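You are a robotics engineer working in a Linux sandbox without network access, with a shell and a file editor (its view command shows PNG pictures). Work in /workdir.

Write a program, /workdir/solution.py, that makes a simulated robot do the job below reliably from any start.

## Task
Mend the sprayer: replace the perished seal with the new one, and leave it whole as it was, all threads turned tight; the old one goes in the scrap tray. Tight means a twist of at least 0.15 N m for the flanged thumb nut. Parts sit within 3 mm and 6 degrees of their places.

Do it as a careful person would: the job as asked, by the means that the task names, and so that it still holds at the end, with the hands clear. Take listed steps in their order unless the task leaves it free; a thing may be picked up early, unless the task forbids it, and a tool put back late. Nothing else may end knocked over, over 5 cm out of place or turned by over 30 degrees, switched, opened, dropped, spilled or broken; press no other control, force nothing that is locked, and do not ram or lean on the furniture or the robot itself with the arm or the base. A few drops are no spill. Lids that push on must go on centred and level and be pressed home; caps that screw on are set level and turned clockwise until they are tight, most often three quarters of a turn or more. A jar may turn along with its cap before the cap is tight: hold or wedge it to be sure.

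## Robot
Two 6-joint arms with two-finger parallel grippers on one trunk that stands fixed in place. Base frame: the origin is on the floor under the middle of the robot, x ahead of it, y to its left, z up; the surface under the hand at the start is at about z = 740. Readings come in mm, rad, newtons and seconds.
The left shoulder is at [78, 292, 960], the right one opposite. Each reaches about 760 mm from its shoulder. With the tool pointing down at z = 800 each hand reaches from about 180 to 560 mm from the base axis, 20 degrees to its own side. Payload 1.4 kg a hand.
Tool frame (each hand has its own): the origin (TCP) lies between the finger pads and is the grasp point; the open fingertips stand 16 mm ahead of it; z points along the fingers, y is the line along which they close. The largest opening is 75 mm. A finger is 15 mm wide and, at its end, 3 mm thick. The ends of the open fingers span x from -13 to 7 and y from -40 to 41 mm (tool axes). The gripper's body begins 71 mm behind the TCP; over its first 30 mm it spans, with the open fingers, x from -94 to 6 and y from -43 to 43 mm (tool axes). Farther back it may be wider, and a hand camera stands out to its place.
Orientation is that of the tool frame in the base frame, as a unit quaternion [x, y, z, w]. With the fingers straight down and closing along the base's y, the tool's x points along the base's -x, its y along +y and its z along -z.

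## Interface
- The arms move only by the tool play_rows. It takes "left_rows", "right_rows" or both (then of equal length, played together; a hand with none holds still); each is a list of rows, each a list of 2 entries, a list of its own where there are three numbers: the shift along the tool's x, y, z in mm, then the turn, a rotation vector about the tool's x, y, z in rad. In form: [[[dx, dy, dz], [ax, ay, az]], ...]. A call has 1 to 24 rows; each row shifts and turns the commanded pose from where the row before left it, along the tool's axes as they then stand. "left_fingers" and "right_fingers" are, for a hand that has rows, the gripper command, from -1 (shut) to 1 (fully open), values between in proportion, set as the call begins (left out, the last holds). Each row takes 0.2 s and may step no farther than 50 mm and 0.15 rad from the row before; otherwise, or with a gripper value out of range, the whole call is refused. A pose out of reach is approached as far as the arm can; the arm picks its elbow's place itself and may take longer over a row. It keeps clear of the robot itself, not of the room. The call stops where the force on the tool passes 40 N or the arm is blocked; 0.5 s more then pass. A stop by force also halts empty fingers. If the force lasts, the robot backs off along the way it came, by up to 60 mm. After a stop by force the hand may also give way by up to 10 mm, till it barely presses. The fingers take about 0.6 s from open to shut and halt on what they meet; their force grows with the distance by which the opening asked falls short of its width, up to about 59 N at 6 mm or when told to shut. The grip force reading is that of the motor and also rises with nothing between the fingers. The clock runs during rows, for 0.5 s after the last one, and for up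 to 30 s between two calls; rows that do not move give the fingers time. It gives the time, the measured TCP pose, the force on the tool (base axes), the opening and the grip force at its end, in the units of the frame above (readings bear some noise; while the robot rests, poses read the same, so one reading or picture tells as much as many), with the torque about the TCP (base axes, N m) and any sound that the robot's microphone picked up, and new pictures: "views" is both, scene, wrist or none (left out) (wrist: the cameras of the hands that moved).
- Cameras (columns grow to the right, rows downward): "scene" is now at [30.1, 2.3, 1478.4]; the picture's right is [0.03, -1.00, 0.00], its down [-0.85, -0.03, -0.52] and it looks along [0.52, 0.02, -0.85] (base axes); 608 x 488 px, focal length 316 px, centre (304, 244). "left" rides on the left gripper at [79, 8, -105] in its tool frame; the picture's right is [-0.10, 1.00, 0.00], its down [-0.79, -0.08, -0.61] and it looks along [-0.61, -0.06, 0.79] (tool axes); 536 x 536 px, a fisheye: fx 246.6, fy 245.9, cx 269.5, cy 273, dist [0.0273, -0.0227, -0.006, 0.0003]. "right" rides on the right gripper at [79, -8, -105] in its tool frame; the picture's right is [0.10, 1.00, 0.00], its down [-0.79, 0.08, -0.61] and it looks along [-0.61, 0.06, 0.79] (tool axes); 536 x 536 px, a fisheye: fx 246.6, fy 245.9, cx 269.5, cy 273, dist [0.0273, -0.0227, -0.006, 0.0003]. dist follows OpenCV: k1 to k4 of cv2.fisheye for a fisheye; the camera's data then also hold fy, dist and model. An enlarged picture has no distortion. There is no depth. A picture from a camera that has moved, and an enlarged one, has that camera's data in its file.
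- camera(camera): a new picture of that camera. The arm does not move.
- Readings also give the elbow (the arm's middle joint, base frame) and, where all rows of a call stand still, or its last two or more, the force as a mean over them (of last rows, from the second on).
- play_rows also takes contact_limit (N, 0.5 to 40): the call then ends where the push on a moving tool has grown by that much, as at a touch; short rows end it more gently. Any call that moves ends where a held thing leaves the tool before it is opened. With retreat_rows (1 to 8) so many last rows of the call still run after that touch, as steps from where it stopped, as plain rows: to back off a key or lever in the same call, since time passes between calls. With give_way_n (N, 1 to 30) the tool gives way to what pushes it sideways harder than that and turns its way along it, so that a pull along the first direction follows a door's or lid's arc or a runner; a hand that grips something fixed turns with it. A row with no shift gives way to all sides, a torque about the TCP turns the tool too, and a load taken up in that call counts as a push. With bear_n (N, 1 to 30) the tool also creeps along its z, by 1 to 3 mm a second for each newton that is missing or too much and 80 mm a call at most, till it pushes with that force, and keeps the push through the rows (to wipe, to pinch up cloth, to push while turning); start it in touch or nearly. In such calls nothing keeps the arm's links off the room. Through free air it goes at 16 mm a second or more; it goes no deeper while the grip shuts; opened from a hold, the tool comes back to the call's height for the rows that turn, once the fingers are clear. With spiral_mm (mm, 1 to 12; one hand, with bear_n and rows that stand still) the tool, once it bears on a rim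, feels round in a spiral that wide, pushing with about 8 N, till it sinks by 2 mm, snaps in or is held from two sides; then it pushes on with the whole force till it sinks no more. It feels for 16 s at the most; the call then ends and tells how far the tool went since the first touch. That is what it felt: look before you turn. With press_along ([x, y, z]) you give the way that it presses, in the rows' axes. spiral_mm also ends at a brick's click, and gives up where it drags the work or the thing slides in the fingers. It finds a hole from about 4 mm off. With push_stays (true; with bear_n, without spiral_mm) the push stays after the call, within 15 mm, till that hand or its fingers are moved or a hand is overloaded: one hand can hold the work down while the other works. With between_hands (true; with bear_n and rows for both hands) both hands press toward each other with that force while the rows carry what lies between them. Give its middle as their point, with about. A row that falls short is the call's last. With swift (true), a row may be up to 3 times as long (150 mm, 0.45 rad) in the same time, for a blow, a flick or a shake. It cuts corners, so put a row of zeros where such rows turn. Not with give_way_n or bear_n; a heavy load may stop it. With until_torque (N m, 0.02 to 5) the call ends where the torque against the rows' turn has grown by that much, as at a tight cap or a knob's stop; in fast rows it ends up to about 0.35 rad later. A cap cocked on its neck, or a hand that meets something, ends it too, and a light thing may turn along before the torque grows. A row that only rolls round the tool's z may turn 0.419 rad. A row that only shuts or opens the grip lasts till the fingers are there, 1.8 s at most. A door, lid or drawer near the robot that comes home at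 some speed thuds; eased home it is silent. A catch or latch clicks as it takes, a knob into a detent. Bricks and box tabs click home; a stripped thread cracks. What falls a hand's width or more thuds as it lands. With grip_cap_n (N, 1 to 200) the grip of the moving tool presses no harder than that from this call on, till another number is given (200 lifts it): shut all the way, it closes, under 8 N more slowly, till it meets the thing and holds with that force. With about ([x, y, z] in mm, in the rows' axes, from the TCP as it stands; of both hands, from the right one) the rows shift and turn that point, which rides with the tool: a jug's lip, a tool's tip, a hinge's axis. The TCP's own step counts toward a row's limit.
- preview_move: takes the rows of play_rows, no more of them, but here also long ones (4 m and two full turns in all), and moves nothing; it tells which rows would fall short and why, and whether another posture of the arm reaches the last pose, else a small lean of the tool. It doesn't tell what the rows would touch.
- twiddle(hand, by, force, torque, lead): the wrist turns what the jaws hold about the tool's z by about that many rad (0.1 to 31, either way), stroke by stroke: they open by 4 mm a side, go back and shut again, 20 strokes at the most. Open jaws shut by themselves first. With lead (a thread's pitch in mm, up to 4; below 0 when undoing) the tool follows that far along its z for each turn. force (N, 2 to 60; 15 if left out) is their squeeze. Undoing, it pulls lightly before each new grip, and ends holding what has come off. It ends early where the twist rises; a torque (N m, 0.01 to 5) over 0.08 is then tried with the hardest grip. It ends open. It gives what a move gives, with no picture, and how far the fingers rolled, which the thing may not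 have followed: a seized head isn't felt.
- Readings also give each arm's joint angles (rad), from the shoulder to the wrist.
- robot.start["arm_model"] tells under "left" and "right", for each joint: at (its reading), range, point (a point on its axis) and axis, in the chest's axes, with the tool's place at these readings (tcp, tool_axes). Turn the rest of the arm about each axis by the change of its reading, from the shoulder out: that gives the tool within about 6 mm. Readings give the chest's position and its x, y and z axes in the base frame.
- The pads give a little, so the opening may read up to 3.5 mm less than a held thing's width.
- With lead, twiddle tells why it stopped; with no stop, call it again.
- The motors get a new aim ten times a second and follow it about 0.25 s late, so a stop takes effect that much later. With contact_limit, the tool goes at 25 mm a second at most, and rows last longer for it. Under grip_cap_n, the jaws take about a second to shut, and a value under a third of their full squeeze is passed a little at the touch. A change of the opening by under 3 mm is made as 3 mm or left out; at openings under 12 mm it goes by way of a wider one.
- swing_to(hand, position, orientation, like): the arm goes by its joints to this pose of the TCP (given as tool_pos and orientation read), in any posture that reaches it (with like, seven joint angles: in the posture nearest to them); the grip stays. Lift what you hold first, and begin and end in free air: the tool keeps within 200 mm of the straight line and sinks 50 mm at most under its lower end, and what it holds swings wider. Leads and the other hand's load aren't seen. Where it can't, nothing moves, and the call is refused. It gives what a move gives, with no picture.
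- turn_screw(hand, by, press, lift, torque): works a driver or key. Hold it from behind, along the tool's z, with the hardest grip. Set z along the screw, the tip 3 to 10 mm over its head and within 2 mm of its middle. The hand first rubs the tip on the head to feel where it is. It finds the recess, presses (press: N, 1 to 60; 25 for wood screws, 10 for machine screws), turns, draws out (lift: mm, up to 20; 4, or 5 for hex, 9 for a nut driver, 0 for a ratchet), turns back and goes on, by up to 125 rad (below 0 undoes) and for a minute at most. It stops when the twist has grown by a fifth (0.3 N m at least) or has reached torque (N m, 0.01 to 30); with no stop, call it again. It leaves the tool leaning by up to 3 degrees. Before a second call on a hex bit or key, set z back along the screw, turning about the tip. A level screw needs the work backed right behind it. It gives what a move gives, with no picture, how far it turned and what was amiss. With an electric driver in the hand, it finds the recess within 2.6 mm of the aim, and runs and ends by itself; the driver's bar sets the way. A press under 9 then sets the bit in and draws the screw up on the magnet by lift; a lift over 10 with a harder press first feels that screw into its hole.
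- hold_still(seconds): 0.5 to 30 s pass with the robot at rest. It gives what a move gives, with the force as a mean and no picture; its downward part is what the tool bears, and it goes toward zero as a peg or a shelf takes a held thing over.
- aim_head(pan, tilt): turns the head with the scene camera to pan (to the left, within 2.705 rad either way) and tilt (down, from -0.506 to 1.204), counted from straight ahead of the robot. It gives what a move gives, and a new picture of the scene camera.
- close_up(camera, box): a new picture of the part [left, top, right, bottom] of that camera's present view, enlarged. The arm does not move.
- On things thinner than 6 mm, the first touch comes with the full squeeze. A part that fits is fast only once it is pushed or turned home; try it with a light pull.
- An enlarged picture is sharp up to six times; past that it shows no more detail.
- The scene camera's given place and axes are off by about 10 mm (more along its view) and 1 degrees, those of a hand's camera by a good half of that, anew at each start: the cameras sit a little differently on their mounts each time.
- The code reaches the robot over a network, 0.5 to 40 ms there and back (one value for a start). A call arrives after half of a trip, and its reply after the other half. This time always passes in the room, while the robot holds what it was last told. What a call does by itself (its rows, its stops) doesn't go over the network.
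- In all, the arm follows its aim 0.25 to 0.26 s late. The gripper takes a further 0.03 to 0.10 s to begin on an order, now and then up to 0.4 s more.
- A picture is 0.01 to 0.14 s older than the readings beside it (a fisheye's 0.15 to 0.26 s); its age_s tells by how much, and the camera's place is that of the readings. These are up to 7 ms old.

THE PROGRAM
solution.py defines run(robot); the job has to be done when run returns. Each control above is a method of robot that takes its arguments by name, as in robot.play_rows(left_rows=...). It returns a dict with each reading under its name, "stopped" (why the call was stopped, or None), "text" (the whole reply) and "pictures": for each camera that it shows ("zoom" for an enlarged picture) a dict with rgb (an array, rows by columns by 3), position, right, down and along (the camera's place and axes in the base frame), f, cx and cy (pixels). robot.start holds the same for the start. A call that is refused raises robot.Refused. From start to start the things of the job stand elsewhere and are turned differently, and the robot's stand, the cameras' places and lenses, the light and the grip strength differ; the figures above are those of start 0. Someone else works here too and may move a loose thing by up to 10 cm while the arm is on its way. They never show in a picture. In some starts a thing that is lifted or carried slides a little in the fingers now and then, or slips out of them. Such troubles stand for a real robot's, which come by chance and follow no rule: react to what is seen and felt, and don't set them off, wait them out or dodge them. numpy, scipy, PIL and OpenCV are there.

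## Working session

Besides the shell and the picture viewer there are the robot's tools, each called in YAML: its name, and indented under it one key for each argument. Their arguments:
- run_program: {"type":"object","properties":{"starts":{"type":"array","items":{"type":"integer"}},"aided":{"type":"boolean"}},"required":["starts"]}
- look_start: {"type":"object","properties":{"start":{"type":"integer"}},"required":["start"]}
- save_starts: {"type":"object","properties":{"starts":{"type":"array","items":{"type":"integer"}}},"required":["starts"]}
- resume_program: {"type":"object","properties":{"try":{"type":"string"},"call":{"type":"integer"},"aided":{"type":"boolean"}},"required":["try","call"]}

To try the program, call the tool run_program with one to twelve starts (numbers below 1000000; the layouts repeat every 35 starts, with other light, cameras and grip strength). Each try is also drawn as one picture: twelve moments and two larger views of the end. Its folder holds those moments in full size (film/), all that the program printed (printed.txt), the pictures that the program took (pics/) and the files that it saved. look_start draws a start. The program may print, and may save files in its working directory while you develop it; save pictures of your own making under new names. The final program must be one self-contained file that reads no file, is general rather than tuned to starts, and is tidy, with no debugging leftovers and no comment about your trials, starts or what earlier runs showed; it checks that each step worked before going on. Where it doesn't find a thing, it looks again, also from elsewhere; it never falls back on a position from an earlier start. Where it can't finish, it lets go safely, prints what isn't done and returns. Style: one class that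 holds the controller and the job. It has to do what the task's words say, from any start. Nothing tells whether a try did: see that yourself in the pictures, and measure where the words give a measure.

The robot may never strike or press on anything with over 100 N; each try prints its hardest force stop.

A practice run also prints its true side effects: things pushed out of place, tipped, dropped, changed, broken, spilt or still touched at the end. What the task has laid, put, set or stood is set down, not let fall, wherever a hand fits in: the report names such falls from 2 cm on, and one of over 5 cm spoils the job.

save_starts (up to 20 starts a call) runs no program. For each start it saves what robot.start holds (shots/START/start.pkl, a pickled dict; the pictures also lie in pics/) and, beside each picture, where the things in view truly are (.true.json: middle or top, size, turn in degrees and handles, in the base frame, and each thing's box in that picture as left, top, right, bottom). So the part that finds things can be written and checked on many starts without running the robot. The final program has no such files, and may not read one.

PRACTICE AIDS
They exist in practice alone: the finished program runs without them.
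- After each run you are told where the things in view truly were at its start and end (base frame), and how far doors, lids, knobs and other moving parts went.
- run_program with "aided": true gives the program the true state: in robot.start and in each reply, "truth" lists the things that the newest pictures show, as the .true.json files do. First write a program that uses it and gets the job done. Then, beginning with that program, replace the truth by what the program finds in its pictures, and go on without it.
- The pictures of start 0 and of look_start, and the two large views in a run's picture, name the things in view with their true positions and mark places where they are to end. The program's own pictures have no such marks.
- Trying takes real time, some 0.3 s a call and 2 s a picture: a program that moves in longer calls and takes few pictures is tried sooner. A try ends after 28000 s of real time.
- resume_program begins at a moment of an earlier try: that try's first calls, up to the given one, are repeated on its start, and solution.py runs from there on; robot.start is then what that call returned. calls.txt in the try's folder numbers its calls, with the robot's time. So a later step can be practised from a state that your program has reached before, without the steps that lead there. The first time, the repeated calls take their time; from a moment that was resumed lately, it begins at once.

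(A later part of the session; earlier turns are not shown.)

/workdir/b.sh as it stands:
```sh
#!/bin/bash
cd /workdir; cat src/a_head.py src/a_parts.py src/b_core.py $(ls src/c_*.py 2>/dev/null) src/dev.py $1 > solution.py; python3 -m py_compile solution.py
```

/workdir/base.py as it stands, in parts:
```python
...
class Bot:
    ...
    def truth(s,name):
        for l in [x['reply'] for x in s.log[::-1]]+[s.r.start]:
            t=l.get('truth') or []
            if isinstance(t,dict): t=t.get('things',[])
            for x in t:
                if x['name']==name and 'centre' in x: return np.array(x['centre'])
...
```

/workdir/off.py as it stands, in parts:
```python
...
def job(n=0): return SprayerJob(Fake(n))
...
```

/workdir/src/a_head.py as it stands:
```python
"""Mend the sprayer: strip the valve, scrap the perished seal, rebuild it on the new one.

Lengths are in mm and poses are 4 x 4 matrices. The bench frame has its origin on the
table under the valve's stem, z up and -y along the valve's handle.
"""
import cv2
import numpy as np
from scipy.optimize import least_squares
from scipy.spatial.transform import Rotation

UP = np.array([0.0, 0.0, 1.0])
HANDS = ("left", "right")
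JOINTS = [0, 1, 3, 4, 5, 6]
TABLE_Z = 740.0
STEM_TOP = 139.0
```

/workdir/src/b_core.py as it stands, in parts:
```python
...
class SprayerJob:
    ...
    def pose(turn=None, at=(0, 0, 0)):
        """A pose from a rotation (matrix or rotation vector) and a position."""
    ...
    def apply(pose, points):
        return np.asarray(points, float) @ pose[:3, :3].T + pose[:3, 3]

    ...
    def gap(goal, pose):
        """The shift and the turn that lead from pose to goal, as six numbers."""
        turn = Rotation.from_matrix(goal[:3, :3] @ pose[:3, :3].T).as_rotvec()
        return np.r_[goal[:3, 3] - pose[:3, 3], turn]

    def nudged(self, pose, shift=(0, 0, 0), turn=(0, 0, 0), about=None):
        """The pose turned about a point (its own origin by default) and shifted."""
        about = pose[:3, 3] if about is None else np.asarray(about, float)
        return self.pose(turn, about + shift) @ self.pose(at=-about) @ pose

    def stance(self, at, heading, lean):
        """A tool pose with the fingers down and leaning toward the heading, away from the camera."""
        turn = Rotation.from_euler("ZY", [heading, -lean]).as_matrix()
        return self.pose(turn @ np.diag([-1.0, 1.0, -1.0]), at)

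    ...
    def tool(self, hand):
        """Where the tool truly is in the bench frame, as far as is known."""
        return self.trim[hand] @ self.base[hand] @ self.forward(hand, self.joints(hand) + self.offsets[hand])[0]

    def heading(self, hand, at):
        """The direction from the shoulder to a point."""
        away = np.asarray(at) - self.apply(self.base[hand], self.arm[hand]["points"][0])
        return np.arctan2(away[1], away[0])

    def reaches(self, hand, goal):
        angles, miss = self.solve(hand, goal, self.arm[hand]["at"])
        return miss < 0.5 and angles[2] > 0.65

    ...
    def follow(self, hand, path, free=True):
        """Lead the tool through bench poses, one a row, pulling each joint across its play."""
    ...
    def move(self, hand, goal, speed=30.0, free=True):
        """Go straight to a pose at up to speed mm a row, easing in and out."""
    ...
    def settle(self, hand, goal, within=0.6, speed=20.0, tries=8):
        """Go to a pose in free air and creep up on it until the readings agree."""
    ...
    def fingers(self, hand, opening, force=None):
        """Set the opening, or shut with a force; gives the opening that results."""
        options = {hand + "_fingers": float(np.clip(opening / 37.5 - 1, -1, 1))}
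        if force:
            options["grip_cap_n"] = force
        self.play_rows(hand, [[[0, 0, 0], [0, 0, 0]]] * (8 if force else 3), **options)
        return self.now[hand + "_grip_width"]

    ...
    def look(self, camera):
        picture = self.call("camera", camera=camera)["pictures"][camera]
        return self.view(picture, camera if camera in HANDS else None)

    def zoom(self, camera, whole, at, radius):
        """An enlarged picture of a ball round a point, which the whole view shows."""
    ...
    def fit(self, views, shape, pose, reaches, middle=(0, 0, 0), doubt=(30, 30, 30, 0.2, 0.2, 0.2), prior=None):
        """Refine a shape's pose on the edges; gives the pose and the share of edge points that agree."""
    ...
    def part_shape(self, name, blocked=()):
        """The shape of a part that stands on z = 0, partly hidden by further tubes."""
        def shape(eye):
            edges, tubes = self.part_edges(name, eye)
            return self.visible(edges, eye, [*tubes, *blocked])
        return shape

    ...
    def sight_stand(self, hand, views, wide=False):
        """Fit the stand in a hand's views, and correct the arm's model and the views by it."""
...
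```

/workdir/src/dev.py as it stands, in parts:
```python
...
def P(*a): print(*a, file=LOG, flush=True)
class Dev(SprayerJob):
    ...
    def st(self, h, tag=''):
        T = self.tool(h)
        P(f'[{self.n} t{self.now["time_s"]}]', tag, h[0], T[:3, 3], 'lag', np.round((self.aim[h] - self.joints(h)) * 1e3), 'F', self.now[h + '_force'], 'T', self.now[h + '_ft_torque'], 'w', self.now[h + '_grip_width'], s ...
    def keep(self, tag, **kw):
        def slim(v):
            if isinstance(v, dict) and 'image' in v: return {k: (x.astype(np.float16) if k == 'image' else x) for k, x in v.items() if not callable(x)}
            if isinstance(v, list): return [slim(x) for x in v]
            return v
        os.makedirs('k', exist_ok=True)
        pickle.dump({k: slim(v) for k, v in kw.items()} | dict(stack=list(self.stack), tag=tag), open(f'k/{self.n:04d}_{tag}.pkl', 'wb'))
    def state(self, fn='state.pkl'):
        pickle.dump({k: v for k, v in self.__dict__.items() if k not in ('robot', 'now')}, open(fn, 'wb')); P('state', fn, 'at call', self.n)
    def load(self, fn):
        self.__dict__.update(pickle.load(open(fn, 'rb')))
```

View /workdir/pics/a.png

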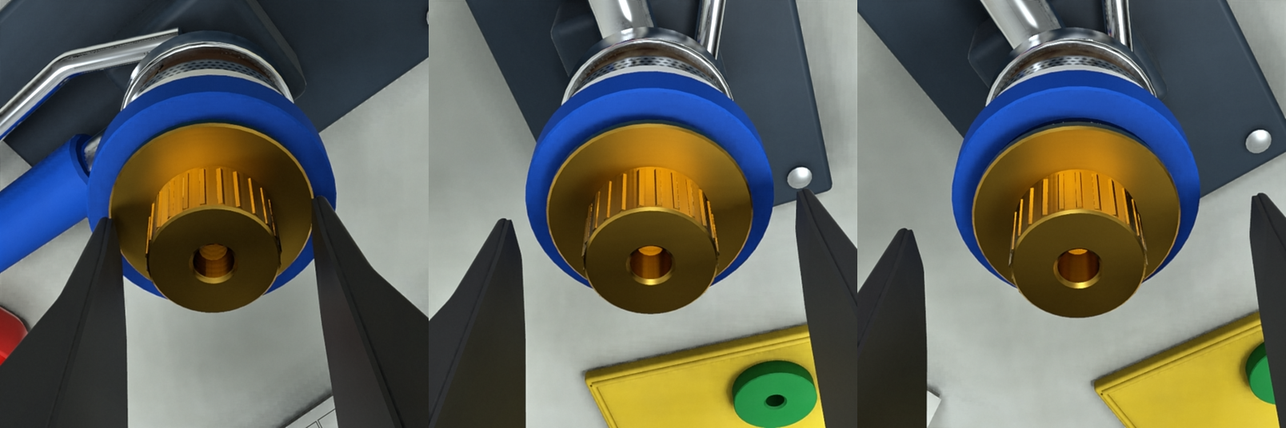

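```bash
cd /workdir; cat > t.py <<'E'
from off import *
j=job(0)
for hand in HANDS:
  for xy in [(365,11),(365,111),(415,161),(415,-39),(465,-39),(465,61),(465,161),(515,61),(515,111)]:
    az=j.heading(hand,[*xy,0]); out=[]
    for lean in (0,10,15,20,25,30,35):
        ok=[d for d in range(-110,111,10) if j.reaches(hand,j.stance((*xy,165),az+np.radians(d),np.radians(lean)))]
        runs=np.split(ok,np.nonzero(np.diff(ok)>10)[0]+1) if ok else []
        b=max(runs,key=len) if runs else []
        out.append(f'{lean}:{b[0]}..{b[-1]}' if len(b) else '-')
    print(hand,xy,*out)
E
python3 t.py
cat >> src/dev.py <<'E'
def resume(robot, fn):
    j = Dev.__new__(Dev); j.load(fn); j.robot = robot; j.now = robot.start; return j
E
cat > e6.py <<'E'
def gp(j,at,az,lean):
    T=j.stance((0,0,0),az,lean)
    return j.nudged(T,np.asarray(at,float)+UP*(3.2*np.cos(lean)+3.6*np.sin(lean))-j.apply(T,(1,0,13)))
def arc(j,h,z0,z1,a0,a1,lean,free,rate=0.14):
    n=int(abs(a1-a0)/rate)+2
    return j.follow(h,[gp(j,(0,0,z0+(z1-z0)*s),a0+(a1-a0)*s,lean) for s in np.arange(1,n+1)/n],free)
def nutz(j,h,z):
    w=j.look(h); vs=[w,j.zoom(h,w,(z+5)*UP,42)]
    j.stack=j.stack[:4]; a=j.tool(h); ok=j.sight_stand(h,vs); b=j.tool(h)
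    T,q=j.fit(vs[1:],j.part_shape('nut'),j.pose(at=z*UP),(3,2,1,.6,.4),10*UP)
    j.keep('nut',views=vs,T=T)
    t=j.truth['flanged thumb nut']; P('   nut',ok,j.gap(b,a)[:3],T[:3,3],T[:2,2],round(q,2),t['centre'],t['yaw'],t['tilt']); return T[2,3]
def run(robot):
    j=resume(robot,'/workdir/runs/010_start14/state2.pkl'); h='left'; az=j.heading(h,[0,0,0]); lean=0.18; z=124; D=1.6
    j.fingers(h,40); j.settle(h,gp(j,(0,0,z+7),az,lean),1); a=az
    for k in range(26):
        arc(j,h,z+7,z+7,a,az-D,lean,True); j.settle(h,gp(j,(0,0,z+7),az-D,lean),1); 
        w=j.fingers(h,0,25); j.st(h,f'{k} grip'); dz=2*D/2/np.pi*1.25
        arc(j,h,z+7,z+7+dz,az-D,az+D,lean,False); a=az+D; j.st(h,'   turned'); z+=dz
        if z>129:
            T0=j.tool(h); j.move(h,j.nudged(T0,8*UP),5,False); rise=j.tool(h)[2,3]-T0[2,3]; j.st(h,f'   pull {rise:.1f}')
            if rise>4: nutz(j,h,z+rise); break
            j.move(h,gp(j,(0,0,z+7),a,lean),5,False)
        j.fingers(h,40)
        if k%2==1 or z>129: z=nutz(j,h,z)
    j.state()
E
./b.sh e6.py
```

```text
left (365, 11) 0:-110..110 10:-110..110 15:-110..110 20:-110..110 25:-100..100 30:-100..100 35:-100..100
left (365, 111) 0:-110..110 10:-110..110 15:-110..110 20:-110..110 25:-100..100 30:-100..100 35:-100..100
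left (415, 161) 0:-110..110 10:-110..110 15:-110..110 20:-110..110 25:-100..100 30:-100..100 35:-100..100
left (415, -39) 0:-110..-100 - 15:-80..80 20:-80..80 25:-80..80 30:-80..80 35:-80..80
left (465, -39) - - - 20:-20..20 25:-50..50 30:-60..60 35:-60..60
left (465, 61) 0:-110..-70 10:-110..110 15:-100..100 20:-90..90 25:-90..90 30:-90..90 35:-90..90
left (465, 161) 0:-110..110 10:-110..110 15:-110..110 20:-110..110 25:-100..100 30:-100..100 35:-90..90
left (515, 61) - - - 20:-50..50 25:-60..60 30:-70..70 35:-70..70
left (515, 111) 0:-110..-100 - 15:-70..70 20:-80..80 25:-80..80 30:-80..80 35:-80..80
right (365, 11) 0:-110..110 10:-110..110 15:-110..110 20:-110..110 25:-100..100 30:-100..100 35:-90..90
right (365, 111) - - - 20:-50..50 25:-60..60 30:-70..70 35:-70..70
right (415, 161) - - - - - - 35:-30..30
right (415, -39) 0:-110..110 10:-110..110 15:-110..110 20:-110..110 25:-100..100 30:-100..100 35:-90..90
right (465, -39) 0:-110..-90 10:-100..100 15:-90..90 20:-90..90 25:-80..80 30:-80..80 35:-80..80
right (465, 61) - - - - 25:-30..30 30:-50..50 35:-50..50
right (465, 161) - - - - - - -
right (515, 61) - - - - - - 35:-30..30
right (515, 111) - - - - - - -
```

resume_program:
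  try: "runs/010_start14"
  call: 77
  aided: true

```text
start 14: the program ran to its end; ended at 276 s after 97 calls; force stops 0; side effects: sh nut is still touched; picture: runs/011_start14/film.png
truly, at the start (base frame, mm): new seal middle [362.0, 316.0, 753.0], turned -51.0 degrees; gauze strainer middle [365.0, 111.0, 838.0], turned -90.0 degrees; spray face middle [365.0, 111.0, 854.0], turned -90.0 degrees; bumper ring middle [365.0, 111.0, 859.0], turned -90.0 degrees; flanged thumb nut middle [365.0, 111.0, 874.0], turned -90.0 degrees; perished seal middle [365.0, 111.0, 827.0], turned -90.0 degrees; scrap tray top [370.0, -119.0, 744.0], turned 98.0 degrees; scrap tray middle [370.0, -119.0, 755.0], turned -82.0 degrees; yellow spares board middle [364.0, 380.0, 744.0], turned -93.0 degrees; green water glass middle [402.0, -584.0, 784.0], turned 90.0 degrees; red coffee beaker middle [500.0, -584.0, 782.0], turned 90.0 degrees; spray valve stand middle [365.0, 90.0, 809.0], turned -90.0 degrees; amber water glass middle [598.0, -584.0, 781.0], turned 90.0 degrees; red coffee beaker middle [402.0, -664.0, 782.0], turned 90.0 degrees; white drip tray middle [500.0, -664.0, 746.0], turned -90.0 degrees; wash jet middle [452.0, 600.0, 763.0], turned 90.0 degrees
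truly, at the end (base frame, mm): new seal middle [362.0, 316.0, 753.0], turned -51.0 degrees; gauze strainer middle [365.0, 111.0, 838.0], turned -90.0 degrees; spray face middle [365.0, 111.0, 854.0], turned -90.0 degrees; bumper ring middle [365.0, 111.0, 859.0], turned -90.0 degrees; flanged thumb nut middle [364.0, 112.0, 889.0], turned -68.0 degrees; perished seal middle [365.0, 111.0, 827.0], turned -90.0 degrees; scrap tray top [370.0, -119.0, 744.0], turned 98.0 degrees; spray valve stand middle [365.0, 90.0, 809.0], turned -90.0 degrees; scrap tray middle [370.0, -119.0, 755.0], turned -82.0 degrees; green water glass middle [402.0, -584.0, 784.0], turned 90.0 degrees; leaflet middle [659.0, 42.0, 873.0], turned -81.0 degrees; yellow spares board middle [364.0, 380.0, 744.0], turned -93.0 degrees; red coffee beaker middle [500.0, -584.0, 782.0], turned 90.0 degrees; red coffee beaker middle [402.0, -664.0, 782.0], turned 90.0 degrees; amber water glass middle [598.0, -584.0, 781.0], turned 90.0 degrees; white drip tray middle [500.0, -664.0, 746.0], turned -90.0 degrees
```

```bash
cd /workdir; d=$(ls -d runs/* | tail -1); cut -c1-170 $d/dbg.txt | (head -12; echo ...; tail -32)
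```

```text
[84 t80.7] 0 grip l [  0.35   1.08 147.9 ] lag [-3.  4. -7.  3. -3. -6.] F [-1.1, 1.6, -0.1] T [0.01, 0.0, 0.0] w 27.2 23.7
[85 t86.0]    turned l [ -1.83  -1.51 148.73] lag [ -9.  -1. -11.   5.   1.   4.] F [-2.3, -0.8, -0.4] T [0.0, -0.08, -0.01] w 27.2 23.6
[89 t96.3] 1 grip l [  0.93   1.61 149.27] lag [ 0.  4. -5.  0. -7. -7.] F [0.1, 0.8, -0.8] T [-0.01, 0.08, 0.0] w 27.2 24.4
[91 t102.3]    turned l [ -2.2   -2.47 149.93] lag [ -7.  -4. -10.   5.  10.  11.] F [-0.4, -0.9, -2.8] T [0.03, -0.04, -0.08] w 27.2 24.1
   nut True [-0.46 -1.7   0.04] [  0.11   0.14 125.06] [ 0. -0.] 0.87 [365.0, 111.0, 876.0] -84.0 0
[100 t115.0] 2 grip l [  0.85   1.91 146.88] lag [ -1. -11.   3.   7.  -3.   0.] F [0.7, 0.1, 0.4] T [-0.11, -0.18, -0.06] w 27.0 24.7
[101 t120.3]    turned l [ -3.38  -5.15 147.97] lag [-11. -12. -13.  13.  18.   4.] F [-0.4, -0.8, -3.9] T [0.05, 0.2, -0.06] w 27.0 24.7
[106 t131.3] 3 grip l [  0.59   1.27 150.96] lag [-3. -8. -1.  3. -2.  3.] F [1.9, -0.1, 0.4] T [-0.03, 0.11, -0.02] w 26.8 24.8
[107 t136.7]    turned l [ -2.94  -4.51 151.35] lag [-10.   8.  -1.   1.  16.  10.] F [-2.2, 0.2, -0.3] T [-0.04, -0.14, 0.01] w 26.8 24.2
   nut True [-0.07 -0.26  0.3 ] [  0.11   0.13 126.39] [-0. -0.] 0.9 [365.0, 111.0, 877.0] -77.0 0
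[113 t146.9] 4 grip l [  0.85   1.73 149.13] lag [-2. -3.  5.  7. -4.  2.] F [0.3, 0.2, -0.3] T [0.03, 0.01, 0.02] w 26.8 26.0
[114 t152.2]    turned l [ -3.85  -5.29 150.  ] lag [-12.  -7.  -5.   6.  17.   4.] F [-1.0, -2.2, -2.2] T [-0.02, 0.04, -0.03] w 26.8 26.2
...
```

```bash
cd /workdir; cat runs/011_start14/dbg.txt | cut -c1-220; tail -20 runs/011_start14/calls.txt; ls src; wc -l src/*
```

```text
[84 t80.7] 0 grip l [  0.35   1.08 147.9 ] lag [-3.  4. -7.  3. -3. -6.] F [-1.1, 1.6, -0.1] T [0.01, 0.0, 0.0] w 27.2 23.7
[85 t86.0]    turned l [ -1.83  -1.51 148.73] lag [ -9.  -1. -11.   5.   1.   4.] F [-2.3, -0.8, -0.4] T [0.0, -0.08, -0.01] w 27.2 23.6
[89 t96.3] 1 grip l [  0.93   1.61 149.27] lag [ 0.  4. -5.  0. -7. -7.] F [0.1, 0.8, -0.8] T [-0.01, 0.08, 0.0] w 27.2 24.4
[91 t102.3]    turned l [ -2.2   -2.47 149.93] lag [ -7.  -4. -10.   5.  10.  11.] F [-0.4, -0.9, -2.8] T [0.03, -0.04, -0.08] w 27.2 24.1
   nut True [-0.46 -1.7   0.04] [  0.11   0.14 125.06] [ 0. -0.] 0.87 [365.0, 111.0, 876.0] -84.0 0
[100 t115.0] 2 grip l [  0.85   1.91 146.88] lag [ -1. -11.   3.   7.  -3.   0.] F [0.7, 0.1, 0.4] T [-0.11, -0.18, -0.06] w 27.0 24.7
[101 t120.3]    turned l [ -3.38  -5.15 147.97] lag [-11. -12. -13.  13.  18.   4.] F [-0.4, -0.8, -3.9] T [0.05, 0.2, -0.06] w 27.0 24.7
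[106 t131.3] 3 grip l [  0.59   1.27 150.96] lag [-3. -8. -1.  3. -2.  3.] F [1.9, -0.1, 0.4] T [-0.03, 0.11, -0.02] w 26.8 24.8
[107 t136.7]    turned l [ -2.94  -4.51 151.35] lag [-10.   8.  -1.   1.  16.  10.] F [-2.2, 0.2, -0.3] T [-0.04, -0.14, 0.01] w 26.8 24.2
   nut True [-0.07 -0.26  0.3 ] [  0.11   0.13 126.39] [-0. -0.] 0.9 [365.0, 111.0, 877.0] -77.0 0
[113 t146.9] 4 grip l [  0.85   1.73 149.13] lag [-2. -3.  5.  7. -4.  2.] F [0.3, 0.2, -0.3] T [0.03, 0.01, 0.02] w 26.8 26.0
[114 t152.2]    turned l [ -3.85  -5.29 150.  ] lag [-12.  -7.  -5.   6.  17.   4.] F [-1.0, -2.2, -2.2] T [-0.02, 0.04, -0.03] w 26.8 26.2
[122 t165.3] 5 grip l [  1.07   1.62 149.48] lag [-0.  3. -0.  5. -6.  1.] F [0.3, 0.1, 1.2] T [0.07, 0.17, 0.02] w 26.8 25.7
[123 t170.7]    turned l [ -3.44  -5.07 150.34] lag [-13. -11.  -8.  10.  11.   9.] F [-1.8, -0.6, -2.0] T [0.05, -0.05, 0.0] w 26.8 25.4
   nut True [ 0.21  0.18 -0.31] [  0.25   0.28 127.33] [0. 0.] 0.84 [365.0, 111.0, 878.0] -73.0 0
[130 t181.6] 6 grip l [  0.8    1.39 150.91] lag [-2. -2.  7.  2. -1.  3.] F [0.2, -0.6, 0.3] T [0.05, 0.02, 0.03] w 27.0 25.3
[131 t187.0]    turned l [ -2.87  -4.41 151.66] lag [-9. -3. -5.  7. 15.  8.] F [-0.6, -2.2, -1.6] T [-0.01, -0.09, -0.08] w 26.8 24.1
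[135 t197.3] 7 grip l [  0.89   0.94 152.05] lag [-3.  4. -5.  5. -2. -2.] F [-0.7, -0.3, -0.2] T [0.0, -0.05, 0.01] w 27.0 25.2
[136 t202.6]    turned l [ -3.19  -4.5  152.78] lag [-9. -0. -3.  3. 16.  8.] F [-2.6, -0.4, -2.1] T [0.0, -0.07, -0.01] w 26.8 24.7
   nut True [ 0.1  -0.11  0.02] [ -1.43  -2.29 131.37] [0. 0.] 0.6 [365.0, 111.0, 879.0] -72.0 0
[143 t213.7] 8 grip l [  0.76   0.65 154.17] lag [ -3. -11.   4.   4.  -5.  -3.] F [-0.3, -0.1, 0.5] T [0.02, -0.1, -0.02] w 27.0 24.4
[144 t219.0]    turned l [ -3.42  -4.74 154.9 ] lag [-13.  -6. -10.  11.  10.   5.] F [0.0, -1.5, -2.0] T [0.11, 0.13, 0.01] w 26.8 23.8
[145 t220.6]    pull 0.4 l [ -4.64  -5.6  155.32] lag [ -4. -23. -20.  25.   0.  -3.] F [0.3, -0.4, -5.5] T [-0.01, -0.01, -0.01] w 26.8 23.6
   nut True [0.15 0.18 0.09] [  0.22   0.19 129.36] [0.   0.01] 0.86 [365.0, 111.0, 880.0] 108.0 0
[153 t232.8] 9 grip l [  0.57   0.85 153.67] lag [-3.  3.  5.  1. -1.  1.] F [0.2, 0.3, 0.3] T [0.12, 0.14, 0.0] w 27.0 24.0
[154 t238.2]    turned l [ -2.8   -3.85 154.02] lag [-9.  2. -6.  5. 12.  5.] F [-2.0, -0.3, -2.7] T [0.13, 0.06, -0.04] w 27.0 22.9
[155 t239.7]    pull 0.6 l [ -3.55  -4.06 154.58] lag [ -3. -20. -22.  27.   0.  -3.] F [-0.6, 0.2, -6.0] T [0.03, -0.04, 0.03] w 26.8 23.5
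   nut True [-0.17 -0.31 -0.1 ] [ -1.54  -2.4  132.6 ] [0.01 0.01] 0.68 [365.0, 111.0, 881.0] -71.0 0
[162 t251.5] 10 grip l [  1.1    1.17 156.15] lag [-1.  7. 11. -1.  0.  1.] F [-0.6, -1.3, 0.0] T [0.05, -0.01, 0.01] w 27.0 24.7
[163 t256.8]    turned l [ -2.94  -4.91 156.98] lag [-10.  -5.  -3.   3.  16.   3.] F [-0.7, -0.9, -2.0] T [0.01, -0.05, -0.04] w 27.0 24.9
[164 t258.4]    pull 0.1 l [ -4.24  -4.95 157.12] lag [ -3. -17. -23.  26.  -0.  -1.] F [-0.9, -1.3, -7.0] T [-0.03, -0.02, -0.04] w 27.0 24.1
   nut True [ 0.19 -0.02  0.01] [  0.26   0.24 130.55] [0. 0.] 0.87 [365.0, 111.0, 881.0] 110.0 0
[170 t269.0] 11 grip l [  0.91   1.15 154.9 ] lag [-0.  6.  1. -1. -9. -1.] F [-1.5, 0.0, 0.0] T [0.06, -0.07, 0.03] w 27.0 24.8
[171 t274.4]    turned l [ -3.18  -5.05 156.18] lag [-9.  1.  1. -1. 18.  4.] F [-1.3, -1.1, -0.5] T [-0.04, 0.01, 0.01] w 27.0 24.6
[172 t275.9]    pull 6.6 l [ -4.43  -5.7  162.81] lag [ -3. -12.  -3.   3.   2.  -2.] F [0.5, -0.5, -1.9] T [-0.03, -0.03, 0.01] w 27.0 24.2
   nut True [0.45 0.48 0.21] [ -2.43  -1.39 140.85] [ 0.03 -0.01] 0.63 [364.0, 112.0, 889.0] -68.0 0
state state.pkl at call 174
155 239.7 s play_rows
156 240.8 s play_rows
157 242.1 s play_rows
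158 242.1 s camera
159 242.2 s close_up
160 247.7 s play_rows
161 248.6 s play_rows
162 251.5 s play_rows
163 256.8 s play_rows
164 258.4 s play_rows
165 259.5 s play_rows
166 260.8 s play_rows
167 260.8 s camera
168 260.8 s close_up
169 266.3 s play_rows
170 269.0 s play_rows
171 274.4 s play_rows
172 275.9 s play_rows
173 275.9 s camera
174 275.9 s close_up
a_head.py
a_parts.py
b_core.py
dev.py
   16 src/a_head.py
   17 src/a_parts.py
  508 src/b_core.py
   30 src/dev.py
  571 total
```

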